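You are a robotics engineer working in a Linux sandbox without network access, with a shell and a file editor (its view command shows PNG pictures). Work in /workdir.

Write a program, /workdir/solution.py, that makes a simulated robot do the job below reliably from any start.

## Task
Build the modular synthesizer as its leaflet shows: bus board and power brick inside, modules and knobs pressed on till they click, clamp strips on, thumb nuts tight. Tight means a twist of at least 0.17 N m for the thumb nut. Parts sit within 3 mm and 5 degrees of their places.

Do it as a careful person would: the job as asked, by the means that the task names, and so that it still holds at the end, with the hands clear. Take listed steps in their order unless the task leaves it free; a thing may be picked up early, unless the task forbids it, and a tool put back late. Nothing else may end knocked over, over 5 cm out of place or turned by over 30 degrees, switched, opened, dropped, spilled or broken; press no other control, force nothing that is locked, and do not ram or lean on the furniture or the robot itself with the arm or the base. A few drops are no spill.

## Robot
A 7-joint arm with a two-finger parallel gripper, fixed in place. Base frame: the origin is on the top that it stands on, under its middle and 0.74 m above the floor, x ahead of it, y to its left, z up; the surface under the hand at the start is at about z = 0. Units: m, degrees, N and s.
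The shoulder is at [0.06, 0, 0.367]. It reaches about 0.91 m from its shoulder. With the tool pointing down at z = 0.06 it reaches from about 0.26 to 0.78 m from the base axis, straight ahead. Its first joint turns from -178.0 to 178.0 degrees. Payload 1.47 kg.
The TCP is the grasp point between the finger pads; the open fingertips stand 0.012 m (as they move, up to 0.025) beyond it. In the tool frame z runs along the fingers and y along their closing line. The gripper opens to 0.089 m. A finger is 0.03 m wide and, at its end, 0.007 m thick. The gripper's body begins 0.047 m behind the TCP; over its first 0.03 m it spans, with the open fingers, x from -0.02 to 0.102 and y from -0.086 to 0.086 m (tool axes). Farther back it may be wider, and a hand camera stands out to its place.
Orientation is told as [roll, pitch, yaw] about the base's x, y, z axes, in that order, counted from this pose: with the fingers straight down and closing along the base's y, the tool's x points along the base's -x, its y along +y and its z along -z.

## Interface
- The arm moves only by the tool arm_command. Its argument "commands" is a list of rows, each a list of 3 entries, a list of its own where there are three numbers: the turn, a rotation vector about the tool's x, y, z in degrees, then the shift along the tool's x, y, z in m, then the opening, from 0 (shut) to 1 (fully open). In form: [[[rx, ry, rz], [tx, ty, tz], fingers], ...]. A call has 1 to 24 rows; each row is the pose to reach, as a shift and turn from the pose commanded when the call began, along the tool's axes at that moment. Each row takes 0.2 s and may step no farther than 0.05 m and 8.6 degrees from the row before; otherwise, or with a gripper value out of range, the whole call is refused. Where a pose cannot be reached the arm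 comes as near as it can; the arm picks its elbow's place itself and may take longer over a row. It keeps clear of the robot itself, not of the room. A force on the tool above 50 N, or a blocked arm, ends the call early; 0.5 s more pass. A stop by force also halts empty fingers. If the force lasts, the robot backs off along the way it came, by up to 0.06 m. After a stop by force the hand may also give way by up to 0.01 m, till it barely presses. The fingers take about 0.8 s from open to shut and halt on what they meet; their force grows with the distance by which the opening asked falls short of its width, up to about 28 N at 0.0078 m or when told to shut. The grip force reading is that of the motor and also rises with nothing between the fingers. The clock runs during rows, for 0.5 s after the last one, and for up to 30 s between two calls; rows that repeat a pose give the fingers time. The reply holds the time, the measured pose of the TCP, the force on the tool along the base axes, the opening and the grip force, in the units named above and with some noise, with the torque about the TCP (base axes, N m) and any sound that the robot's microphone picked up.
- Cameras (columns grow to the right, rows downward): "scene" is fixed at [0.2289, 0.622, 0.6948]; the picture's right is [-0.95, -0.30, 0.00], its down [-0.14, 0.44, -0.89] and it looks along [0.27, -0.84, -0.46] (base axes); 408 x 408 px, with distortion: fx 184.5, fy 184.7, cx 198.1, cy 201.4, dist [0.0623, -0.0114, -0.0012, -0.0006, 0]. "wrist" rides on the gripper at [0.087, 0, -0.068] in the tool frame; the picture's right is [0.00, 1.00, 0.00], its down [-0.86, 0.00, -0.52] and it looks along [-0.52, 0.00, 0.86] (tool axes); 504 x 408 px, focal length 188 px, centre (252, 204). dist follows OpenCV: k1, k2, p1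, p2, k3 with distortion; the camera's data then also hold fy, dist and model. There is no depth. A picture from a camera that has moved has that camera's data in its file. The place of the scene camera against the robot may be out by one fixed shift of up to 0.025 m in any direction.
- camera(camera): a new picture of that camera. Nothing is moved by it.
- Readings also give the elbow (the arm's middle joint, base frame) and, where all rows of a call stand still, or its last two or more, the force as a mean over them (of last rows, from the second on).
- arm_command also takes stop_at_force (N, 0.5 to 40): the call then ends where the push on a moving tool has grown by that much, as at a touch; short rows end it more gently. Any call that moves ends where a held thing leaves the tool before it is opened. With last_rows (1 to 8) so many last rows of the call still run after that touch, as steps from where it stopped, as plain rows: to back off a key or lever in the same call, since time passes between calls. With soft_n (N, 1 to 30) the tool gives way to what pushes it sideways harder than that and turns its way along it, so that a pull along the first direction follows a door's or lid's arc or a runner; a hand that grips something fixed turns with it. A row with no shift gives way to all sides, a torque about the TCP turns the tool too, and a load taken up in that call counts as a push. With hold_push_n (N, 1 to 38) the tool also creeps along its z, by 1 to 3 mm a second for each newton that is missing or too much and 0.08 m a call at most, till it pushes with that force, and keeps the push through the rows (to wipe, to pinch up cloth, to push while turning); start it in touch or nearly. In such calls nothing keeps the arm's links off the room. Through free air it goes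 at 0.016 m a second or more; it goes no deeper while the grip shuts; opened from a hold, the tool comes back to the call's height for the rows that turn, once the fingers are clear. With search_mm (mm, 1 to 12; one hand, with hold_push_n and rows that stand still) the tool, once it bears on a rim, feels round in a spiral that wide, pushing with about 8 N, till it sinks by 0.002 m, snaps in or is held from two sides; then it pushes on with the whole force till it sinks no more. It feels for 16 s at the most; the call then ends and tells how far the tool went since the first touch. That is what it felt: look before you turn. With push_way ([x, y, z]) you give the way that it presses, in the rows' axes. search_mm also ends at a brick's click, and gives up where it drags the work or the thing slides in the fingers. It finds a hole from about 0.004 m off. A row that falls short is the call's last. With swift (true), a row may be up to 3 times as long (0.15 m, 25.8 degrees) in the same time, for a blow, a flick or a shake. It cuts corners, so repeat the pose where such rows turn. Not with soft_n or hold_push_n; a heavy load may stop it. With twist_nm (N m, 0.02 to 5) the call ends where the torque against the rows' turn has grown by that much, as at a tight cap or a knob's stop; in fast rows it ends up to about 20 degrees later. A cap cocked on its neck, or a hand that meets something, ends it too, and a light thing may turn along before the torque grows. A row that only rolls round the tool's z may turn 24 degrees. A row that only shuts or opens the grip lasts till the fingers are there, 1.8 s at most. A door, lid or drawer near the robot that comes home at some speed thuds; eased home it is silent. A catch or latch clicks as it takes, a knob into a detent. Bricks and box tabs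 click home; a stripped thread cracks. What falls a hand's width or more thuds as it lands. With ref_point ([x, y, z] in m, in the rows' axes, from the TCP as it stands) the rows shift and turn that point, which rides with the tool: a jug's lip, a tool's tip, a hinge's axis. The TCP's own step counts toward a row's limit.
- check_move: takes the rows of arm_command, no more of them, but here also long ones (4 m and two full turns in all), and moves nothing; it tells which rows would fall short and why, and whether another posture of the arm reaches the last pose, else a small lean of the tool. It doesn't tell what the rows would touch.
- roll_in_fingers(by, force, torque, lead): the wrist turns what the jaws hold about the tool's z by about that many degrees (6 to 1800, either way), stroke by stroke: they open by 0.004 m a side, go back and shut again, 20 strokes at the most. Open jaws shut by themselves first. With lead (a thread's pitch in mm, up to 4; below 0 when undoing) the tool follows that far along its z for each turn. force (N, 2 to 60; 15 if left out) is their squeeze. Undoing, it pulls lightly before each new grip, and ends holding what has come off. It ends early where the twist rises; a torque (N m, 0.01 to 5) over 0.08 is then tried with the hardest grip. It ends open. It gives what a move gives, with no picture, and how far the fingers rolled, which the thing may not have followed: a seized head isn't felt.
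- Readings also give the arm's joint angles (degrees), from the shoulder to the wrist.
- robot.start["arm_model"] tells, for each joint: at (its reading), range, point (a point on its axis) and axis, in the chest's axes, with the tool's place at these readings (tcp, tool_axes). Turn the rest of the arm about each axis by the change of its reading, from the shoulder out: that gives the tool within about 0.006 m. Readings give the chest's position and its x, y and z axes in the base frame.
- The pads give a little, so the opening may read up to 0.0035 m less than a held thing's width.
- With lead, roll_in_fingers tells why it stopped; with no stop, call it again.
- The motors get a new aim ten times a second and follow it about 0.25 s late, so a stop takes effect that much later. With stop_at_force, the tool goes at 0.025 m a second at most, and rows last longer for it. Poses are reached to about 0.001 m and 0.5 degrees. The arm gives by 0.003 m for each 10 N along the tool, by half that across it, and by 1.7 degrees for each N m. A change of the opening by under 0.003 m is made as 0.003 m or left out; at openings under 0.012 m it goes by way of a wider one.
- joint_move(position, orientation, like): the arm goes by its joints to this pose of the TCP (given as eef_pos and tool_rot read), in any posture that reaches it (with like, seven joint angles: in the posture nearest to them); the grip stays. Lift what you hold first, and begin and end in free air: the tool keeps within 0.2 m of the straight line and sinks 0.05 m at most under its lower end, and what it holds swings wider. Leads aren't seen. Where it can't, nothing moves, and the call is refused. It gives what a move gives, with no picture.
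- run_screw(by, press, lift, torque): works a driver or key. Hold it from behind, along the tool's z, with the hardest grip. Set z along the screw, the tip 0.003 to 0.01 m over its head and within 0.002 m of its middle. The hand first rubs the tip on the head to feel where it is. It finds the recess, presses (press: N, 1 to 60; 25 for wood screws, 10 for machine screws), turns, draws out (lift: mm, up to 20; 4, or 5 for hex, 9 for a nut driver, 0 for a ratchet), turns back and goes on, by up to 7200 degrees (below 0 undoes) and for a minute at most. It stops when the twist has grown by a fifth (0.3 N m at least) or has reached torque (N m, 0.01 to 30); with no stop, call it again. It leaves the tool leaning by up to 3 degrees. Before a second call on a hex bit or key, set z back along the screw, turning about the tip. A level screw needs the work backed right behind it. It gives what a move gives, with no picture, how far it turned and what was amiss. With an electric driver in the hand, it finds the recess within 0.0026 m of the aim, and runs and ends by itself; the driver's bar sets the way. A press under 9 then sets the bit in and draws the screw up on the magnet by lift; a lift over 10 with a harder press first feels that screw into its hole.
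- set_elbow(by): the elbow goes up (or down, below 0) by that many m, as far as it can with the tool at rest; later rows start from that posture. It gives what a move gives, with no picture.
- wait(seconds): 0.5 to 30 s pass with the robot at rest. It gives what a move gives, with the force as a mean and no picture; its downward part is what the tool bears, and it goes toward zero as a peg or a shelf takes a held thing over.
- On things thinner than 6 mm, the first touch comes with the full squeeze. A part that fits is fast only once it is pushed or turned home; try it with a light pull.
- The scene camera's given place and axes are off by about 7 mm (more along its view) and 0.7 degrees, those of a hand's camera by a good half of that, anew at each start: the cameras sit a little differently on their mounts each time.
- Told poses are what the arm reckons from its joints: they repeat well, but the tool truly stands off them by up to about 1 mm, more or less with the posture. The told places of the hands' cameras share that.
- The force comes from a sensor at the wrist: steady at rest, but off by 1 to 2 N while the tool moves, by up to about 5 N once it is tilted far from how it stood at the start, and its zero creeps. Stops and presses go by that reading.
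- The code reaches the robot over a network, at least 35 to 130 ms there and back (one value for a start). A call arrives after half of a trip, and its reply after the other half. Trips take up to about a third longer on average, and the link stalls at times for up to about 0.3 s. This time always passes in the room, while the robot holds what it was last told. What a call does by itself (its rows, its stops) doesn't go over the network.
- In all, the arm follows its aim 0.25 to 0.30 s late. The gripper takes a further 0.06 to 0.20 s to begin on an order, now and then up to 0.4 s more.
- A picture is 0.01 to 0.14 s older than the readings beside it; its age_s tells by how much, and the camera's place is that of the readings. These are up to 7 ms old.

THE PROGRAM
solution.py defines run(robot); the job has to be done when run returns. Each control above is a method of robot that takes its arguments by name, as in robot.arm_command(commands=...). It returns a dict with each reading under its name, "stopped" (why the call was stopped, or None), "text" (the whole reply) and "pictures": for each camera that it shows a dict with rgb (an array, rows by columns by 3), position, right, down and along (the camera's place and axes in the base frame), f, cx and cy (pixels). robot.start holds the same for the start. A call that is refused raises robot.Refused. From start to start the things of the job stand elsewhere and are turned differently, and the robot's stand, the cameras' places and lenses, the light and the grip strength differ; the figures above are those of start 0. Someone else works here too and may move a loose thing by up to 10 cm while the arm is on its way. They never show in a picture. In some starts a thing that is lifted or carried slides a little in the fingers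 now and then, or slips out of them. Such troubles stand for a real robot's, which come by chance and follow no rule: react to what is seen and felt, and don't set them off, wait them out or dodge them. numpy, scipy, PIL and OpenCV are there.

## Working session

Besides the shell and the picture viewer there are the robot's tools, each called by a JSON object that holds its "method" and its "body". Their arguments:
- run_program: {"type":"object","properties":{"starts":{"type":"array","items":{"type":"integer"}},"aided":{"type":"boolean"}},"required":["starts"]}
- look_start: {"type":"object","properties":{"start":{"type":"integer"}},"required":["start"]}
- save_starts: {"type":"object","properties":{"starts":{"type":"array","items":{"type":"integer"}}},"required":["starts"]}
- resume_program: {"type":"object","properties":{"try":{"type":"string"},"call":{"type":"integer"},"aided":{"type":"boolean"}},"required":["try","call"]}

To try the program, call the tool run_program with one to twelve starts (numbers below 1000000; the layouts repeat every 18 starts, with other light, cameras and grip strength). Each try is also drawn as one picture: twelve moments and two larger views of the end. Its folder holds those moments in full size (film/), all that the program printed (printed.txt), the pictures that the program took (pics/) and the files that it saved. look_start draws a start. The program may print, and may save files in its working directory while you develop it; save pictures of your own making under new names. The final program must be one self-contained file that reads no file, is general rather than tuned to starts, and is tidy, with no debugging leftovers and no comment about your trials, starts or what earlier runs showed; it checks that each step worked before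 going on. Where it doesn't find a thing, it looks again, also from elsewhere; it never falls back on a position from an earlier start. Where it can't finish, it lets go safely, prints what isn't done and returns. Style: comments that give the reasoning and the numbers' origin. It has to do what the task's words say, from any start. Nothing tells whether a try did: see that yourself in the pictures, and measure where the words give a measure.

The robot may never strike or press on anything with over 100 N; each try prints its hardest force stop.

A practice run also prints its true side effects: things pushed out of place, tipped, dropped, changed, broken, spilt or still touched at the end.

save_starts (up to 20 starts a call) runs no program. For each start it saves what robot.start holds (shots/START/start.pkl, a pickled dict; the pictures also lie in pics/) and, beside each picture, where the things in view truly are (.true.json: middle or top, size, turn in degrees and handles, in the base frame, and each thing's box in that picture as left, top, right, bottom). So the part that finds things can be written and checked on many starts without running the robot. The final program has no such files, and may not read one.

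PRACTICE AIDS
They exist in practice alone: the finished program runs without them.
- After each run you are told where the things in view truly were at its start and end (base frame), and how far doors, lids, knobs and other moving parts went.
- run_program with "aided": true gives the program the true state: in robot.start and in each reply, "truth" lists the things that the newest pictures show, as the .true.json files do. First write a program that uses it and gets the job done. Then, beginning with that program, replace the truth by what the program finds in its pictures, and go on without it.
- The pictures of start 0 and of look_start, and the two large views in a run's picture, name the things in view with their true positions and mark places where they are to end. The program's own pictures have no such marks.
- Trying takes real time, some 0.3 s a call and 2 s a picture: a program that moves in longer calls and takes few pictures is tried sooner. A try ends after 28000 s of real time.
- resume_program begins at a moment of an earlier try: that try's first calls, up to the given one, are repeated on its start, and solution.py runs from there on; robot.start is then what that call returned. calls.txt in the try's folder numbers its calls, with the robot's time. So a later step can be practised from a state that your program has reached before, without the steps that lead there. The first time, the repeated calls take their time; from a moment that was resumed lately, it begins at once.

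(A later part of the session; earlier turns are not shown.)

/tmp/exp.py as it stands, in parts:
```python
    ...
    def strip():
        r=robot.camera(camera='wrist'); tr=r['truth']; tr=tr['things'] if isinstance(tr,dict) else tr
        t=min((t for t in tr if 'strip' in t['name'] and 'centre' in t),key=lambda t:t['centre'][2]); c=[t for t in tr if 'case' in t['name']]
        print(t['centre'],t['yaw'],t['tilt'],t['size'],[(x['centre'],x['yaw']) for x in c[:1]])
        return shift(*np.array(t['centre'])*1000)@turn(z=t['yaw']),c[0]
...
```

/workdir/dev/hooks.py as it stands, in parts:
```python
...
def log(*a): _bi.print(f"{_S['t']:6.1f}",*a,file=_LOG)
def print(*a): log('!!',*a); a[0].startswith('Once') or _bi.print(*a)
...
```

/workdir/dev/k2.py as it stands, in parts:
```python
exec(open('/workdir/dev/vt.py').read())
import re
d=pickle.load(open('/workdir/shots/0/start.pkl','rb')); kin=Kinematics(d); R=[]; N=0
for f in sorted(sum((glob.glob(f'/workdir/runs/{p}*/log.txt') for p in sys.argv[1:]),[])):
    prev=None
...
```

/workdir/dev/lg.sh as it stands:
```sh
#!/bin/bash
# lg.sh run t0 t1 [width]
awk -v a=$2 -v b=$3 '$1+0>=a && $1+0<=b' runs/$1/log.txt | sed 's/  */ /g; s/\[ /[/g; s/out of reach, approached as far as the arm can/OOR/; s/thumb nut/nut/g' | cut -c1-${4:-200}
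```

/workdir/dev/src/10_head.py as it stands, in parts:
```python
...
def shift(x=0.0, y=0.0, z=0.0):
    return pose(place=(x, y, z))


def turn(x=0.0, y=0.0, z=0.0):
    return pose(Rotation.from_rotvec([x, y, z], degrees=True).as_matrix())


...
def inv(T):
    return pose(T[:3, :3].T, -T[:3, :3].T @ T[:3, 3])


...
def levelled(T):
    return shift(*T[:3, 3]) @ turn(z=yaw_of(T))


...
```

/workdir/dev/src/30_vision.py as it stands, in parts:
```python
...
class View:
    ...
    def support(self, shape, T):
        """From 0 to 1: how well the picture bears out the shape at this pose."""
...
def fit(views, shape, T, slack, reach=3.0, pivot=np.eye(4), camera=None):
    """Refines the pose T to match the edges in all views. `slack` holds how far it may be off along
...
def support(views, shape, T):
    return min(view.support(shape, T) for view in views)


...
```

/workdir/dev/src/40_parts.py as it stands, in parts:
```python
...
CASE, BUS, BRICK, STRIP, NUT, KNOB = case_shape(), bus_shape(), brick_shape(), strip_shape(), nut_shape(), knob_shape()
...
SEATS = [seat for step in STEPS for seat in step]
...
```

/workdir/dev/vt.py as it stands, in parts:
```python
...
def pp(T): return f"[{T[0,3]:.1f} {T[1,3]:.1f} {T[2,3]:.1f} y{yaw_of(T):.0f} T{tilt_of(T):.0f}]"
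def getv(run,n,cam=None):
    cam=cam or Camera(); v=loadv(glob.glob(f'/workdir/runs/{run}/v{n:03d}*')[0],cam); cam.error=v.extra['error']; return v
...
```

```bash
cd /workdir; dev/lg.sh 034_start116 1037 1066 230
```

```text
1037.4 #405 arm_1 [-80.8 -33.4 119.7 y-150.0] F [-0.1, 0.0, 0.1] w 0.0 [-18 44 -54 114 49 48 -39] 
1037.4 === done knob [-81. -33. 52.] real 1566 cpu 112
1037.4 === install knob [-81. 33. 52.] real 1566 cpu 112
1038.5 #406 arm_1 [-81.2 -33.1 163.1 y-150.0 T0.3] F [0.1, -0.2, 0.1] w 0.0 [-15 39 -59 115 44 51 -36] 
1040.9 #407 join0 [200.3 21.7 162.8 y-25.3] F [0.0, 0.0, 0.2] w 0.0 [-56 -27 2 173 1 33 -118] 
1042.4 #408 arm_4 [202.0 20.8 95.0 y-25.5] F [-0.2, 0.0, 0.3] w 0.0 [-56 -5 2 174 0 11 -117] 
1042.4 #409 v88 locate
1042.4 confirm kno False 9 [0.94, 0.18] [250.1 0.1 3.5 y-88.4] moved [0. 0.]
1042.4 note kno0.96[250.9 -2.9 4.3 y-88.4] kno0.94[195.5 -54.0 4.3 y-88.4] kno0.91[301.3 -7.1 2.3 y-88.4] kno0.86[246.3 -57.9 5.1 y-88.4] kno0.83[296.5 -62.6 3.7 y-88.4]
1048.9 #410 arm_19 [230.2 -13.8 95.7 y-131.8 T0.3] F [-0.1, 0.2, 0.3] w 0.0 [-68 -5 29 173 13 11 -9] 
1048.9 #411 v89 locate
1048.9 confirm kno True 88 [0.23, 0.97] [196.4 -52.0 5.0 y-88.4] moved [2.3 0. ]
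1048.9 take kno tool on part [-1.4 0.0 31.7 y-0.0 T10.0] open 30 tool [276.2 -203.2 35.7 y-105.0 T10.0]
1054.5 #412 arm_17 [203.2 -53.6 68.5 y166.4 T9.6] F [-0.7, -0.1, 0.2] w 30.0 [-174 -14 139 166 -5 0 76] 
1054.5 #413 v90 take
1054.5 confirm kno True 89 [0.22, 0.9] [198.5 -52.3 5.0 y166.6] moved [2.2 0. ]
1059.5 #414 arm_10 [200.1 -53.0 36.8 y166.4 T9.8] F [-0.7, -0.1, 0.1] w 30.0 [-138 -47 125 154 95 28 6] 
1061.0 #415 arm_2 [200.2 -52.9 36.9 y166.4 T9.8] F [-0.7, -0.1, 0.2] w 19.2 [-138 -47 125 154 95 28 6] 
1062.1 #416 arm_20 [200.8 -52.3 94.6 y166.4 T9.8] F [-0.8, 0.0, -0.2] w 19.2 [-123 -38 106 160 74 28 20] OOR: row 2 (row 2: the arm would meet the robot's body; short by 0.026 m and 0.0 degrees)
1063.0 #417 arm_2 [200.6 -52.5 94.5 y166.4 T9.8] F [-0.8, -0.1, 0.0] w 19.2 [-123 -38 106 160 74 28 20] OOR: row 1 (row 1: the arm would meet the robot's body; short by 0.04 m and 0.0 degrees)
1063.9 #418 arm_19 [200.7 -52.5 95.7 y166.4 T9.8] F [-0.8, 0.0, -0.1] w 19.2 [-122 -38 105 160 74 28 20] OOR: row 1 (row 1: the arm would meet the robot's body; short by 0.025 m and 0.0 degrees)
1065.4 #419 arm_4 [200.7 -52.5 95.7 y166.4 T9.8] F [-0.8, -0.2, -0.2] w 19.2 [-122 -38 105 160 74 28 20] 
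```

```bash
cd /workdir; grep -a 'confirm .* True .* T[0-9]' runs/027*/log.txt runs/033*/log.txt runs/034*/log.txt | sed 's/runs.//; s/.log.txt//; s/  */ /g' | cut -c1-140; echo; grep -a -B4 'not where it was\|not get hold' runs/033*/log.txt runs/034*/log.txt | grep -a 'confirm\|!!' | sed 's/runs.//; s/.log.txt//; s/  */ /g' | cut -c1-130
```

```text
027_start102: 56.7 confirm bus True 8 [0.8, 0.76] [-122.6 -288.7 4.9 y-6.7 T9.4] moved [1.7 1.1]
027_start102: 59.5 confirm bus True 10 [0.76, 0.81] [-122.4 -288.9 4.9 y173.4 T10.3] moved [0.4 1. ]
027_start102: 163.5 confirm blu True 7 [0.84, 0.89] [-295.9 10.0 3.5 y0.3 T0.3] moved [1.7 0.1]
027_start102: 167.5 confirm blu True 28 [0.76, 0.83] [-295.8 9.4 3.5 y0.4 T0.3] moved [0.6 0.1]
027_start102: 258.3 confirm whi True 7 [0.94, 0.59] [-371.9 -132.8 9.6 y0.3 T2.0] moved [3.5 1.9]
027_start102:1169.3 confirm thu True 9 [0.69, 0.84] [208.2 18.3 4.0 y-90.4 T0.3] moved [2.2 0. ]
027_start102:1179.4 confirm thu True 93 [0.45, 0.81] [206.9 18.3 4.0 y-45.4 T0.3] moved [1.3 0. ]
027_start103: 56.8 confirm bus True 8 [0.94, 0.91] [-22.0 -263.3 11.4 y-2.3 T27.4] moved [0.7 0.4]
027_start103: 65.3 confirm bus True 10 [0.9, 0.8] [-21.9 -263.4 11.3 y-2.2 T27.3] moved [0.2 0.1]
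027_start103: 147.2 confirm blu True 7 [0.96, 0.94] [-298.3 10.2 2.9 y0.0 T0.3] moved [0.6 0. ]
027_start103: 151.7 confirm blu True 23 [0.91, 0.91] [-298.2 10.5 2.9 y-0.0 T0.3] moved [0.4 0. ]
027_start104: 59.6 confirm bus True 8 [0.8, 0.86] [-69.6 -263.8 15.3 y-4.6 T43.9] moved [0.9 2. ]
027_start104: 67.5 confirm bus True 10 [0.83, 0.73] [-69.5 -264.0 15.5 y-4.6 T44.2] moved [0.3 0.3]
027_start104: 418.5 confirm cla True 8 [0.71, 0.87] [-23.2 -134.4 18.0 y1.7 T1.0] moved [5.6 9.1]
027_start105: 55.6 confirm bus True 8 [0.93, 0.89] [-147.0 -229.7 11.1 y4.1 T5.9] moved [1.6 0.4]
027_start105: 58.6 confirm bus True 10 [0.91, 0.88] [-147.1 -229.8 11.1 y-175.9 T5.9] moved [0.2 0.1]
027_start105: 139.0 confirm blu True 7 [0.39, 0.94] [-296.4 11.1 3.5 y0.5 T0.3] moved [2. 0.5]
027_start105: 144.1 confirm blu True 23 [0.8, 0.91] [-296.7 11.6 3.5 y0.4 T0.3] moved [0.6 0.1]
027_start105: 294.4 confirm whi True 7 [0.63, 0.61] [-370.6 -132.0 17.6 y0.2 T2.2] moved [13.2 2.3]
027_start105: 299.1 confirm whi True 38 [0.72, 0.82] [-367.5 -135.6 10.9 y1.4 T4.9] moved [8.3 3. ]
027_start105:1292.4 confirm kno True 9 [0.99, 0.97] [304.8 -21.9 5.8 y-135.1 T0.3] moved [2.1 0. ]
027_start105:1294.7 confirm kno True 92 [0.73, 0.78] [305.2 -21.1 5.8 y-120.1 T0.3] moved [0.8 0. ]
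027_start105:1330.5 confirm kno True 9 [0.98, 0.98] [252.5 -75.2 5.0 y-135.1 T0.3] moved [1.4 0. ]
027_start105:1332.5 confirm kno True 96 [0.64, 0.92] [253.1 -74.6 5.0 y-120.1 T0.3] moved [0.9 0. ]
027_start106: 85.7 confirm pow True 14 [1.0, 0.99] [-221.0 -129.5 4.3 y-179.9 T2.2] moved [0.8 2.3]
027_start106: 628.6 confirm thu True 9 [0.66, 0.79] [307.6 25.4 2.0 y-136.7 T0.3] moved [ 3.6 25. ]
027_start106: 634.1 confirm thu True 61 [0.63, 0.76] [307.2 24.9 2.0 y-136.7 T0.3] moved [0.7 0. ]
027_start107: 107.7 confirm red True 7 [0.9, 0.92] [-295.0 -132.6 5.0 y-0.0 T0.4] moved [1.5 0.1]
027_start107: 110.4 confirm red True 19 [0.68, 0.84] [-294.8 -133.4 5.0 y-0.1 T0.4] moved [0.8 0. ]
027_start108: 53.8 confirm bus True 8 [0.86, 0.89] [-28.7 -260.5 12.2 y7.1 T32.8] moved [0.7 0.6]
027_start108: 61.6 confirm bus True 10 [0.88, 0.87] [-28.9 -260.5 12.1 y7.0 T32.4] moved [0.1 0.5]
027_start108: 645.3 confirm thu True 9 [0.78, 0.58] [210.5 22.2 3.0 y-133.7 T22.9] moved [ 1.9 11.4]
027_start109: 56.0 confirm bus True 8 [0.86, 0.86] [-88.3 -262.2 15.7 y-16.9 T8.2] moved [0.6 0.3]
027_start109: 58.3 confirm bus True 10 [0.9, 0.87] [-88.3 -262.4 15.8 y163.1 T8.4] moved [0.2 1.3]
027_start109: 96.0 confirm pow True 17 [1.0, 0.99] [-226.0 -102.5 4.2 y-179.8 T2.1] moved [0.5 2.2]
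027_start109: 291.3 confirm whi True 7 [0.85, 0.81] [-372.4 -136.8 9.9 y-0.6 T7.2] moved [5.5 7.2]
027_start110: 56.3 confirm bus True 8 [0.91, 0.91] [-31.1 -249.5 17.3 y-17.1 T21.5] moved [0.5 2. ]
027_start110: 64.2 confirm bus True 10 [0.88, 0.78] [-31.1 -249.3 16.8 y-17.2 T21.0] moved [0.5 0.5]
027_start110: 607.1 confirm thu True 9 [0.85, 0.79] [353.2 40.2 2.7 y-133.3 T0.3] moved [2.8 0. ]
027_start110: 619.1 confirm thu True 9 [0.7, 0.77] [303.3 38.2 3.0 y-133.3 T0.3] moved [2.8 0. ]
027_start110: 623.9 confirm thu True 62 [0.68, 0.77] [302.9 37.6 3.0 y-103.3 T0.3] moved [0.7 0. ]
027_start110: 637.7 confirm thu True 64 [0.7, 0.85] [202.8 34.8 3.4 y-133.3 T0.3] moved [2.7 0. ]
027_start110: 643.3 confirm thu True 65 [0.53, 0.82] [203.8 35.2 3.4 y-28.3 T0.3] moved [1.1 0. ]
027_start111: 138.5 confirm blu True 7 [0.9, 0.87] [-297.9 9.8 2.5 y0.1 T0.3] moved [0.9 0.1]
027_start111: 142.8 confirm blu True 23 [0.82, 0.95] [-298.1 10.1 2.5 y-0.0 T0.3] moved [0.3 0.1]
027_start112: 59.7 confirm bus True 8 [0.88, 0.87] [-85.2 -240.2 13.2 y-17.4 T6.9] moved [0.3 0.3]
027_start112: 62.1 confirm bus True 10 [0.88, 0.87] [-85.4 -240.3 13.2 y162.5 T6.9] moved [0.2 0.3]
027_start112: 144.8 confirm blu True 23 [0.88, 0.93] [-303.1 -59.8 2.9 y-2.5 T0.4] moved [0.5 0.1]
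027_start112: 149.1 confirm blu True 24 [0.87, 0.91] [-303.0 -59.4 2.9 y-2.3 T0.4] moved [0.4 0.2]
027_start112:1675.8 confirm thu True 132 [0.87, 0.77] [120.5 58.8 58.3 y-89.8 T0.4] moved [7.1 0. ]
027_start112:1681.8 confirm thu True 156 [0.58, 0.7] [121.4 58.9 58.3 y135.2 T0.4] moved [0.9 0. ]
027_start112:1846.9 confirm thu True 162 [0.84, 0.75] [120.1 59.0 58.3 y-89.8 T0.4] moved [8.9 0. ]
027_start112:1850.0 confirm thu True 186 [0.76, 0.86] [120.1 58.9 58.3 y-149.8 T0.4] moved [0.1 0. ]
027_start112:2013.7 confirm thu True 215 [0.31, 0.87] [119.6 58.8 58.3 y-88.4 T0.4] moved [ 4.7 32.6]
027_start112:2019.7 confirm thu True 216 [0.78, 0.84] [120.4 58.8 58.3 y-163.4 T0.4] moved [0.7 0. ]
027_start112:2183.4 confirm thu/head/ True 245 [0.73, 0.55] [120.2 57.9 65.2 y-87.6 T15.5] moved [10.2 37.2]
027_start112:2202.8 confirm thu True 246 [0.7, 0.84] [121.1 57.9 58.3 y-146.6 T0.4] moved [ 7. 15.8]
027_start112:2262.2 confirm thu True 249 [0.58, 0.52] [11.7 -166.3 -1.6 y-89.8 T0.4] moved [4. 0.]
033_start111: 132.9 confirm blu True 7 [0.93, 0.9] [-297.8 9.3 2.7 y0.3 T0.3] moved [0.7 0.1]
033_start111: 137.3 confirm blu True 23 [0.75, 0.91] [-298.3 9.2 2.7 y0.2 T0.3] moved [0.6 0.1]
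033_start111: 378.5 confirm cla True 47 [0.96, 0.92] [-6.8 -169.1 17.5 y177.2 T2.4] moved [0.6 2.5]
033_start111: 397.1 confirm cla True 8 [0.75, 0.95] [-5.0 -121.7 16.6 y-2.6 T0.9] moved [1.4 1. ]
033_start111:1102.1 confirm kno True 9 [0.87, 0.98] [309.9 -76.4 4.5 y-134.0 T0.4] moved [2.2 0. ]
033_start111:1106.3 confirm kno True 97 [0.46, 0.86] [310.7 -75.6 4.5 y-104.0 T0.4] moved [1.1 0. ]
033_start112: 56.5 confirm bus True 8 [0.87, 0.87] [-84.7 -240.3 13.4 y-17.5 T6.8] moved [0.4 0.7]
033_start112: 58.7 confirm bus True 10 [0.88, 0.86] [-84.8 -240.5 13.4 y162.5 T6.9] moved [0.2 0.5]
033_start113: 54.2 confirm bus True 8 [0.66, 0.56] [155.7 -237.7 11.5 y-8.0 T5.6] moved [3.2 1.6]
033_start113: 59.0 confirm bus True 10 [0.79, 0.66] [156.1 -236.7 11.3 y171.5 T5.4] moved [1.1 1.6]
033_start113: 84.2 confirm pow True 14 [0.99, 0.89] [-200.7 -183.2 5.0 y111.7 T2.3] moved [1.2 2.3]
033_start113: 267.9 confirm whi True 7 [0.93, 0.59] [-362.3 -144.2 9.3 y0.1 T6.7] moved [4. 6.9]
033_start113: 295.0 confirm whi True 41 [0.89, 0.8] [-360.9 -143.1 2.3 y0.4 T0.9] moved [0.8 1.2]
033_start113: 388.2 confirm cla True 8 [0.78, 0.88] [10.5 -140.6 17.6 y7.8 T1.3] moved [0.4 1.1]
033_start113: 392.2 confirm cla True 49 [0.81, 0.82] [10.1 -140.6 17.4 y-172.4 T0.7] moved [0.5 1.2]
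033_start113:1227.1 confirm kno True 9 [0.73, 0.98] [208.5 -65.5 3.4 y-133.6 T0.3] moved [1. 0.]
033_start113:1231.0 confirm kno True 108 [0.4, 0.86] [209.6 -65.9 3.4 y-178.6 T0.3] moved [1.2 0. ]
033_start114: 106.4 confirm red True 7 [0.96, 0.95] [-306.1 -124.6 5.9 y-1.0 T0.3] moved [0.7 0. ]
033_start114: 108.9 confirm red True 19 [0.77, 0.91] [-305.8 -125.1 5.9 y-0.8 T0.3] moved [0.6 0.2]
033_start114:1021.4 confirm kno True 9 [0.98, 0.98] [199.5 -27.3 3.1 y-134.5 T0.3] moved [1.8 0. ]
033_start114:1025.7 confirm kno True 84 [0.53, 0.91] [199.9 -28.3 3.1 y165.5 T0.3] moved [1. 0.]
033_start115: 83.0 confirm pow True 14 [0.99, 0.99] [-220.6 -129.9 5.1 y-179.8 T2.8] moved [1.2 2.7]
033_start115: 357.5 confirm cla True 47 [0.92, 0.89] [-16.4 -189.6 17.0 y177.4 T1.5] moved [0.3 1.6]
033_start117: 549.9 confirm thu True 9 [0.9, 0.74] [253.7 26.9 1.1 y-136.7 T17.4] moved [ 2.7 17.1]
033_start119: 103.2 confirm red True 7 [0.64, 0.91] [-310.5 -124.4 5.5 y-0.8 T0.4] moved [1.7 0.1]
033_start119: 106.1 confirm red True 19 [0.41, 0.93] [-309.9 -125.4 5.5 y-0.6 T0.4] moved [1.2 0.2]
033_start119: 390.9 confirm whi True 7 [0.76, 0.72] [-388.6 -125.3 9.7 y-1.8 T10.6] moved [ 7.5 10.5]
033_start119: 535.3 confirm cla True 70 [0.96, 0.95] [0.7 -150.3 18.5 y179.3 T1.6] moved [0.7 1.4]
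033_start119: 565.1 confirm thu True 9 [0.85, 0.79] [294.0 22.4 8.0 y-136.0 T23.6] moved [ 9.2 23.5]
033_start119: 707.7 confirm thu True 9 [0.71, 0.88] [345.0 28.8 4.2 y-134.6 T0.3] moved [3.5 0. ]
033_start119: 715.4 confirm thu True 85 [0.68, 0.73] [345.1 30.0 4.2 y-164.6 T0.3] moved [1.1 0. ]
033_start119: 835.9 confirm thu True 9 [0.43, 0.8] [194.4 24.9 3.7 y-135.5 T0.4] moved [3.1 0. ]
033_start119: 838.9 confirm thu True 91 [0.75, 0.94] [194.3 24.6 3.7 y179.5 T0.4] moved [0.3 0. ]
033_start120: 57.1 confirm bus True 8 [0.81, 0.73] [-123.5 -288.3 5.2 y-6.7 T9.2] moved [1.5 1.3]
033_start120: 59.8 confirm bus True 10 [0.7, 0.78] [-123.3 -288.6 5.4 y173.3 T10.6] moved [0.4 1.4]
033_start120: 83.0 confirm pow True 14 [0.99, 0.66] [-195.8 -103.4 4.9 y89.7 T2.6] moved [1. 2.7]
033_start120: 139.9 confirm blu True 7 [0.94, 0.86] [-296.4 9.3 3.3 y0.2 T0.5] moved [1.1 0. ]
033_start120: 143.9 confirm blu True 23 [0.79, 0.9] [-296.3 8.8 3.3 y0.4 T0.5] moved [0.6 0.2]
033_start120: 168.8 confirm yel True 7 [0.9, 0.86] [-247.8 131.1 -1.7 y84.4 T0.3] moved [2.7 0. ]
033_start120: 172.8 confirm yel True 27 [0.85, 0.9] [-247.9 131.0 -1.7 y84.5 T0.3] moved [0.2 0.1]
033_start121: 53.8 confirm bus True 8 [0.92, 0.89] [-22.3 -263.3 11.3 y-2.3 T27.7] moved [0.4 0.5]
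033_start121: 62.2 confirm bus True 10 [0.87, 0.78] [-22.1 -263.2 11.1 y-2.3 T27.5] moved [0.3 0.2]
033_start121: 890.4 confirm thu True 9 [0.82, 0.55] [215.5 37.8 4.7 y-128.9 T23.2] moved [ 4.2 26. ]
033_start122: 56.3 confirm bus True 8 [0.9, 0.91] [-69.3 -263.9 15.6 y-4.6 T43.5] moved [0.6 0.9]
033_start122: 64.0 confirm bus True 10 [0.86, 0.8] [-69.3 -264.4 16.2 y-4.5 T44.6] moved [0.7 1.1]
033_start122: 118.3 confirm red True 7 [0.99, 0.94] [-296.3 -131.6 6.3 y-0.0 T0.4] moved [0.5 0. ]
033_start122: 122.6 confirm red True 19 [0.94, 0.95] [-296.3 -131.6 6.3 y-0.1 T0.4] moved [0.1 0.1]
033_start122: 407.6 confirm thu True 9 [0.85, 0.83] [257.6 21.5 7.9 y-88.6 T21.1] moved [5.1 4.1]
034_start116: 77.2 confirm bus True 8 [0.68, 0.75] [88.4 -250.9 6.9 y20.5 T6.3] moved [2.8 6.2]
034_start116: 83.3 confirm bus True 10 [0.76, 0.81] [88.8 -250.6 6.9 y-159.5 T6.8] moved [0.6 0.7]
034_start116: 103.6 confirm pow True 7 [0.55, 0.99] [-218.5 -140.7 2.8 y-0.4 T0.3] moved [7.9 0.3]
034_start116: 119.0 confirm pow True 16 [0.76, 0.64] [-225.7 -172.0 6.2 y1.0 T0.3] moved [2.6 0.1]
034_start116: 123.4 confirm pow True 17 [0.99, 0.97] [-224.8 -169.9 2.6 y-178.9 T3.6] moved [4.3 3.6]
034_start116: 208.8 confirm yel True 7 [0.76, 0.88] [-208.7 3.3 2.9 y11.8 T0.4] moved [3.7 0. ]
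034_start116: 213.4 confirm yel True 30 [0.85, 0.83] [-208.5 3.2 2.9 y11.7 T0.4] moved [0.2 0.2]
034_start116: 246.6 confirm gre True 7 [0.91, 0.84] [-371.5 -0.6 1.9 y-0.4 T0.3] moved [1.4 0. ]
034_start116: 248.8 confirm gre True 34 [0.6, 0.69] [-371.6 -1.6 1.9 y-0.0 T0.3] moved [1. 0.4]
034_start116: 282.4 confirm whi True 7 [0.86, 0.62] [-373.7 -143.9 13.0 y-0.8 T5.3] moved [7.6 5.4]
034_start116: 287.2 confirm whi True 38 [0.76, 0.82] [-370.4 -145.4 10.7 y-179.6 T4.9] moved [ 4.3 179. ]
034_start116: 293.6 confirm whi True 40 [0.75, 0.86] [-371.0 -143.3 3.7 y0.1 T1.8] moved [2. 1.9]
034_start116: 388.9 confirm cla True 48 [0.88, 0.88] [-10.8 -169.6 17.9 y-178.7 T1.8] moved [1.1 1.9]
034_start116: 434.6 confirm thu True 9 [0.67, 0.5] [259.1 52.2 4.8 y-89.2 T0.3] moved [2.9 0. ]
034_start116: 440.5 confirm thu True 57 [0.75, 0.73] [258.9 50.3 4.8 y-134.2 T0.3] moved [2. 0.]
034_start116: 711.0 confirm thu True 9 [0.37, 0.81] [356.1 39.1 6.3 y-89.1 T0.4] moved [3.6 0. ]
034_start116: 720.8 confirm thu True 69 [0.42, 0.64] [354.0 39.4 6.2 y-134.1 T0.4] moved [2.1 0. ]
034_start116: 846.5 confirm thu True 9 [0.81, 0.82] [204.9 52.7 12.0 y-88.0 T17.6] moved [11.5 17.6]
034_start116: 999.4 confirm kno True 9 [0.2, 0.93] [203.7 2.4 4.9 y-88.6 T0.3] moved [3.5 0. ]
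034_start116:1008.1 confirm kno True 84 [0.38, 0.91] [202.7 3.0 4.9 y-28.6 T0.3] moved [1.2 0. ]
034_start118: 162.8 confirm blu True 7 [0.95, 0.94] [-307.0 28.1 3.3 y-2.2 T0.4] moved [0.6 0.1]
034_start118: 166.7 confirm blu True 23 [0.91, 0.94] [-307.2 27.8 3.3 y-2.0 T0.4] moved [0.4 0.2]
034_start118: 195.0 confirm yel True 7 [0.98, 0.96] [-231.1 25.4 3.3 y-2.3 T0.4] moved [2.1 0. ]
034_start118: 198.8 confirm yel True 27 [0.89, 0.92] [-231.5 25.2 3.3 y-2.3 T0.4] moved [0.4 0. ]
034_start118: 262.3 confirm whi True 7 [0.85, 0.95] [-388.6 -110.0 0.8 y-2.3 T0.3] moved [1.4 0. ]
034_start118: 265.9 confirm whi True 35 [0.82, 0.94] [-388.2 -110.3 0.8 y-2.2 T0.3] moved [0.5 0.1]
034_start118: 333.1 confirm whi True 38 [0.25, 0.92] [-141.9 255.6 -2.0 y0.3 T0.3] moved [1.4 0. ]
034_start118: 345.1 confirm whi True 39 [0.76, 0.89] [-142.4 255.5 -2.0 y0.3 T0.3] moved [0.6 0. ]
034_start118:1065.1 confirm kno True 9 [0.95, 0.98] [245.3 -36.1 2.1 y-92.7 T0.3] moved [1.3 0. ]
034_start118:1067.0 confirm kno True 86 [0.55, 0.8] [245.8 -35.1 2.1 y-122.7 T0.3] moved [1.1 0. ]
034_start123: 69.7 confirm bus True 8 [0.89, 0.85] [-146.7 -229.9 11.1 y4.1 T5.8] moved [1.7 1. ]
034_start123: 72.4 confirm bus True 10 [0.9, 0.84] [-146.9 -230.2 11.6 y-175.9 T5.8] moved [0.5 0.2]
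034_start124: 97.8 confirm pow True 14 [0.99, 0.99] [-219.5 -130.9 4.1 y-179.9 T2.8] moved [0.8 2.9]
034_start124: 582.3 confirm thu True 9 [0.56, 0.76] [357.1 31.0 2.5 y-133.8 T0.3] moved [3.9 0. ]
034_start124: 589.5 confirm thu True 61 [0.67, 0.64] [357.9 31.3 2.5 y-163.8 T0.3] moved [0.8 0. ]
034_start124: 833.0 confirm thu True 9 [0.59, 0.78] [306.8 27.0 4.9 y-134.1 T0.3] moved [3.6 0. ]
034_start124: 838.1 confirm thu True 73 [0.79, 0.74] [307.0 27.0 4.9 y-119.1 T0.3] moved [0.2 0. ]
034_start124:1016.5 confirm kno True 80 [0.93, 0.98] [257.0 -27.4 2.3 y-134.1 T0.3] moved [2.7 0. ]
034_start124:1018.8 confirm kno True 85 [0.82, 0.9] [257.2 -26.8 2.3 y-44.1 T0.3] moved [0.6 0. ]
034_start125: 425.0 confirm cla True 46 [0.98, 0.94] [15.3 -185.4 18.1 y179.5 T0.7] moved [0.4 0.8]
034_start125:1094.5 confirm kno True 9 [0.99, 0.97] [257.0 -24.7 2.5 y-133.6 T0.3] moved [1.9 0. ]
034_start125:1102.4 confirm kno True 86 [0.9, 0.97] [256.6 -24.6 2.5 y-43.6 T0.3] moved [0.4 0. ]
034_start126: 70.1 confirm bus True 8 [0.88, 0.9] [-28.0 -260.6 12.7 y7.0 T32.7] moved [0.7 0.5]
034_start126: 78.1 confirm bus True 10 [0.89, 0.84] [-27.8 -260.7 12.8 y7.0 T33.1] moved [0.2 0.5]
034_start126: 554.5 confirm thu True 9 [0.79, 0.87] [359.0 25.1 2.4 y-134.9 T0.4] moved [2.9 0. ]
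034_start126: 562.1 confirm thu True 59 [0.85, 0.8] [358.9 25.2 2.4 y-164.9 T0.4] moved [0.2 0. ]
034_start127: 70.0 confirm bus True 8 [0.91, 0.87] [-89.8 -262.0 15.9 y-16.8 T8.2] moved [1. 0.5]
034_start127: 72.8 confirm bus True 10 [0.89, 0.88] [-90.0 -262.1 15.8 y163.1 T8.4] moved [0.2 0.3]
034_start127: 147.2 confirm blu True 7 [0.98, 0.95] [-298.1 10.2 3.9 y-0.0 T0.5] moved [0.4 0.1]
034_start127: 151.7 confirm blu True 23 [0.66, 0.92] [-298.8 10.6 3.9 y-0.1 T0.5] moved [0.8 0. ]
034_start127: 436.9 confirm thu True 9 [0.82, 0.79] [216.7 24.0 14.1 y-138.3 T32.2] moved [ 9.7 12.5]
034_start128: 69.3 confirm bus True 8 [0.92, 0.89] [-31.9 -249.5 17.5 y-17.1 T21.5] moved [0.2 1.7]
034_start128: 77.3 confirm bus True 10 [0.87, 0.77] [-32.1 -249.5 17.2 y-17.2 T21.3] moved [0.3 0.1]
034_start129: 141.6 confirm red True 7 [0.96, 0.94] [-296.4 -131.1 5.7 y-0.1 T0.4] moved [0.9 0.1]
034_start129: 144.1 confirm red True 22 [0.75, 0.89] [-295.9 -131.5 5.7 y0.0 T0.4] moved [0.7 0.2]
034_start130: 74.8 confirm bus True 8 [0.87, 0.85] [-83.3 -240.5 13.2 y-17.5 T6.9] moved [0.7 0.7]
034_start130: 77.4 confirm bus True 10 [0.86, 0.84] [-83.4 -240.8 13.2 y162.5 T7.0] moved [0.3 0.6]
034_start130: 225.9 confirm yel True 32 [0.87, 0.91] [-220.4 170.5 -2.7 y109.6 T0.3] moved [3.2 0. ]
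034_start130: 229.9 confirm yel True 33 [0.72, 0.84] [-219.7 170.5 -2.7 y109.6 T0.3] moved [0.7 0. ]
034_start130: 588.2 confirm thu True 9 [0.83, 0.73] [258.1 24.0 8.0 y-86.9 T25.8] moved [ 7.2 12.5]
034_start130: 593.0 confirm thu True 64 [0.71, 0.52] [255.7 23.1 5.8 y-122.0 T33.1] moved [3.4 9.8]
034_start130:1257.6 confirm kno True 9 [0.42, 0.98] [207.6 -30.5 2.7 y-89.4 T0.4] moved [2.3 0. ]
034_start130:1260.2 confirm kno True 103 [0.72, 0.88] [207.3 -29.8 2.7 y-44.4 T0.4] moved [0.8 0. ]
034_start131: 71.1 confirm bus True 8 [0.7, 0.79] [154.7 -237.6 11.7 y-8.5 T5.8] moved [3.6 1. ]
034_start131: 74.3 confirm bus True 10 [0.8, 0.8] [155.1 -237.4 11.6 y171.5 T5.7] moved [0.4 0.2]
034_start131: 98.1 confirm pow True 14 [0.99, 0.84] [-201.6 -182.1 3.5 y111.9 T3.1] moved [1. 2.8]
034_start131: 114.7 confirm pow True 17 [0.99, 0.8] [-195.3 -171.9 3.0 y118.0 T2.7] moved [0.7 2.5]
034_start131: 170.9 confirm blu True 7 [0.96, 0.9] [-288.7 0.4 2.8 y0.6 T0.4] moved [1.3 0. ]
034_start131: 175.0 confirm blu True 26 [0.88, 0.79] [-288.9 0.4 2.8 y0.7 T0.4] moved [0.2 0.1]
034_start131: 272.6 confirm whi True 7 [0.49, 0.9] [-361.8 -142.4 1.6 y0.4 T0.3] moved [3.5 0.1]
034_start131: 277.0 confirm whi True 38 [0.42, 0.97] [-361.0 -143.2 1.6 y0.5 T0.3] moved [1.2 0.1]
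034_start131: 325.0 confirm whi True 40 [0.93, 0.87] [-61.7 201.4 -0.9 y-89.7 T0.3] moved [2.2 0. ]
034_start131: 335.9 confirm whi True 41 [0.74, 0.89] [-61.1 201.3 -0.9 y-89.7 T0.3] moved [0.6 0. ]
034_start131: 705.3 confirm thu True 9 [0.77, 0.64] [212.9 40.6 4.7 y-134.8 T0.4] moved [2.6 0. ]
034_start131: 709.6 confirm thu True 67 [0.59, 0.81] [212.7 40.2 4.7 y-179.8 T0.4] moved [0.5 0. ]
034_start131: 831.9 confirm thu True 9 [0.73, 0.85] [262.6 37.0 4.9 y-134.7 T0.4] moved [2.9 0. ]
034_start131: 834.7 confirm thu True 73 [0.77, 0.69] [262.9 36.7 5.0 y-119.7 T0.4] moved [0.5 0. ]
034_start131:1188.3 confirm kno True 9 [0.77, 0.97] [206.8 -68.9 4.1 y-134.8 T0.3] moved [0.8 0. ]
034_start131:1192.9 confirm kno True 104 [0.15, 0.88] [208.6 -69.7 4.1 y-179.8 T0.3] moved [2. 0.]

033_start113- 272.3 confirm whi True 38 [0.75, 0.81] [-361.0 -143.2 2.0 y0.4] moved [7.4 6.9]
033_start113: 276.9 !! Once more: the fingers did not get hold of the white module.
033_start117- 106.0 confirm red False 19 [0.91, 0.18] [-303.0 -119.7 5.1 y-1.6] moved [0. 0.]
033_start117: 106.0 !! Once more: the red module is not where it was.
033_start117- 553.4 confirm thu True 64 [0.61, 0.63] [253.9 26.9 2.6 y-105.4] moved [ 1.6 17.1]
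033_start117: 553.4 !! Once more: the thumb nut is not where it was.
033_start119- 394.9 confirm whi True 53 [0.65, 0.97] [-386.0 -125.2 2.4 y-0.6] moved [ 7.7 10.6]
033_start119: 399.9 !! Once more: the fingers did not get hold of the white module.
033_start119- 570.2 confirm thu True 77 [0.86, 0.87] [295.0 26.4 3.8 y-135.9] moved [ 5.9 23.5]
033_start119: 570.2 !! Once more: the thumb nut is not where it was.
033_start120-1227.7 confirm kno False 99 [0.96, 0.19] [257.1 -85.5 3.0 y-104.8] moved [0. 0.]
033_start120:1227.7 !! Once more: the knob is not where it was.
033_start121- 894.6 confirm thu True 76 [0.48, 0.88] [211.7 37.1 4.5 y169.1] moved [ 3.9 23.2]
033_start121: 894.6 !! Once more: the thumb nut is not where it was.
033_start122- 412.6 confirm thu True 54 [0.85, 0.75] [257.5 25.3 3.3 y-120.6] moved [ 6. 21.1]
033_start122: 412.6 !! Once more: the thumb nut is not where it was.
034_start116- 108.0 confirm pow False 14 [0.99, 0.25] [-218.5 -140.7 2.8 y179.6 T0.3] moved [0. 0.]
034_start116: 108.0 !! Once more: the power brick is not where it was.
034_start116- 287.2 confirm whi True 38 [0.76, 0.82] [-370.4 -145.4 10.7 y-179.6 T4.9] moved [ 4.3 179. ]
034_start116: 287.2 !! Once more: the white module is not where it was.
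034_start116- 852.8 confirm thu True 75 [0.4, 0.83] [206.6 56.0 4.1 y-165.7] moved [ 8.7 17.7]
034_start116: 852.8 !! Once more: the thumb nut is not where it was.
034_start123- 316.5 confirm whi True 38 [0.28, 0.95] [-367.7 -135.4 3.8 y0.6] moved [8.2 0.3]
034_start123: 316.5 !! Once more: the white module is not where it was.
034_start127- 440.3 confirm thu True 56 [0.63, 0.98] [215.5 30.8 3.9 y-106.4] moved [12.4 32.5]
034_start127: 440.3 !! Once more: the thumb nut is not where it was.
034_start128: 608.4 !! Once more: the fingers did not get hold of the thumb nut.
034_start129- 102.9 confirm pow True 14 [0.59, 0.73] [-236.2 -154.5 4.1 y165.0] moved [0.7 0.1]
034_start129: 107.6 !! Once more: the fingers did not get hold of the power brick.
034_start130-1207.2 confirm kno False 97 [0.89, 0.07] [258.9 -30.8 3.7 y-119.4] moved [0. 0.]
034_start130:1207.2 !! Once more: the knob is not where it was.
```

```bash
cd /workdir; cat > dev/f1.py <<'EOF'
exec(open('/workdir/dev/vt.py').read())
import re
W=SEATS[6].shape
for f in sorted(sum((glob.glob(f'/workdir/runs/{p}*/log.txt') for p in ('027','033','034')),[])):
    run=f.split('/')[3]; last=None
    for l in open(f,errors='ignore'):
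        m=re.search(r'#\d+ v(\d+) ',l)
        if m: last=int(m.group(1))
        m=re.search(r'confirm (thu|whi) True (\d+) .*\] \[(\S+) (\S+) (\S+) y(\S+) T(\S+)\]',l)
        if m and float(m.group(7))>1.5 and float(m.group(5))<30:
            shape=NUT if m.group(1)=='thu' else W
            a=getv(run,int(m.group(2))); b=getv(run,last,a.camera); C=b.extra['case']
            T=C@shift(*map(float,m.group(3,4,5)))@turn(z=float(m.group(6)))
            out=[]
            for rise in (0,-8):
                mid=shift(z=shape.top); F=fit([a,b],shape,levelled(shift(z=rise)@T),(10,10,5,.01,.01,15 if shape.symmetry else .01),5,mid)
                out.append(pp(inv(C)@F)+str([round(float(v.support(shape,F)),2) for v in (a,b)]))
            print(run[:3],run[-3:],l[l.index('True'):].strip()[5:62],'| flat',*out)
EOF
python3 dev/f1.py
```

```text
027 102 7 [0.94, 0.59] [-371.9 -132.8 9.6 y0.3 T2.0] moved [3.5 1 | flat [-372.1 -133.6 8.3 y0 T0][0.98, 0.51] [-372.1 -133.7 8.1 y0 T0][0.98, 0.5]
027 105 7 [0.63, 0.61] [-370.6 -132.0 17.6 y0.2 T2.2] moved [13.2 | flat [-371.2 -131.7 18.9 y0 T0][0.6, 0.57] [-372.8 -132.5 4.1 y0 T0][0.99, 0.37]
027 105 38 [0.72, 0.82] [-367.5 -135.6 10.9 y1.4 T4.9] moved [8.3 | flat [-368.2 -135.9 11.6 y1 T0][0.61, 0.63] [-368.8 -132.7 4.2 y1 T0][0.95, 0.59]
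027 108 9 [0.78, 0.58] [210.5 22.2 3.0 y-133.7 T22.9] moved [ 1.9 | flat [208.2 25.2 3.6 y-134 T0][0.62, 0.69] [210.8 22.2 -11.8 y-134 T0][0.42, 0.77]
027 109 7 [0.85, 0.81] [-372.4 -136.8 9.9 y-0.6 T7.2] moved [5.5  | flat [-371.9 -137.6 10.4 y-0 T0][0.6, 0.74] [-371.6 -135.4 4.3 y-0 T0][0.49, 0.96]
033 113 7 [0.93, 0.59] [-362.3 -144.2 9.3 y0.1 T6.7] moved [4.  6 | flat [-362.1 -145.0 10.1 y0 T0][0.62, 0.66] [-361.4 -142.7 3.8 y0 T0][0.47, 0.96]
033 117 9 [0.9, 0.74] [253.7 26.9 1.1 y-136.7 T17.4] moved [ 2.7  | flat [255.2 29.3 -2.2 y-137 T0][0.69, 0.74] [255.4 29.6 -2.8 y-137 T0][0.68, 0.69]
033 119 7 [0.76, 0.72] [-388.6 -125.3 9.7 y-1.8 T10.6] moved [ 7. | flat [-387.4 -126.6 9.2 y-1 T0][0.51, 0.72] [-386.7 -124.6 3.2 y-1 T0][0.25, 0.98]
033 119 9 [0.85, 0.79] [294.0 22.4 8.0 y-136.0 T23.6] moved [ 9.2 | flat [294.7 25.8 4.6 y-136 T0][0.6, 0.92] [294.9 21.7 5.9 y-136 T0][0.44, 0.32]
033 121 9 [0.82, 0.55] [215.5 37.8 4.7 y-128.9 T23.2] moved [ 4.2 | flat [212.0 38.2 5.8 y-129 T0][0.74, 0.65] [212.0 38.2 5.6 y-129 T0][0.74, 0.65]
033 122 9 [0.85, 0.83] [257.6 21.5 7.9 y-88.6 T21.1] moved [5.1 4 | flat [258.1 25.6 3.2 y-89 T0][0.69, 0.88] [259.0 20.4 -0.2 y-89 T0][0.54, 0.3]
034 116 7 [0.86, 0.62] [-373.7 -143.9 13.0 y-0.8 T5.3] moved [7.6 | flat [-372.7 -145.5 11.6 y-0 T0][0.63, 0.69] [-371.9 -142.7 4.0 y-0 T0][0.33, 0.97]
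034 116 38 [0.76, 0.82] [-370.4 -145.4 10.7 y-179.6 T4.9] moved [ | flat [-371.1 -145.7 11.4 y-180 T0][0.6, 0.62] [-371.6 -142.9 4.0 y180 T0][0.96, 0.66]
034 116 40 [0.75, 0.86] [-371.0 -143.3 3.7 y0.1 T1.8] moved [2.   | flat [-370.7 -142.6 3.7 y-0 T0][0.91, 0.5] [-370.7 -142.6 3.6 y-0 T0][0.91, 0.5]
034 116 9 [0.81, 0.82] [204.9 52.7 12.0 y-88.0 T17.6] moved [11.5 | flat [206.7 55.2 11.3 y-88 T0][0.76, 0.62] [206.7 55.2 11.2 y-88 T0][0.76, 0.61]
034 127 9 [0.82, 0.79] [216.7 24.0 14.1 y-138.3 T32.2] moved [ 9. | flat [216.4 28.7 12.5 y-138 T0][0.65, 0.73] [218.1 21.5 12.3 y-138 T0][0.36, 0.19]
034 130 9 [0.83, 0.73] [258.1 24.0 8.0 y-86.9 T25.8] moved [ 7.2  | flat [257.6 27.3 7.0 y-87 T0][0.53, 0.72] [257.5 27.5 5.8 y-87 T0][0.53, 0.76]
034 130 64 [0.71, 0.52] [255.7 23.1 5.8 y-122.0 T33.1] moved [3.4 | flat [254.3 24.5 8.2 y-122 T0][0.35, 0.81] [256.8 28.7 -2.7 y-122 T0][0.64, 0.34]
```

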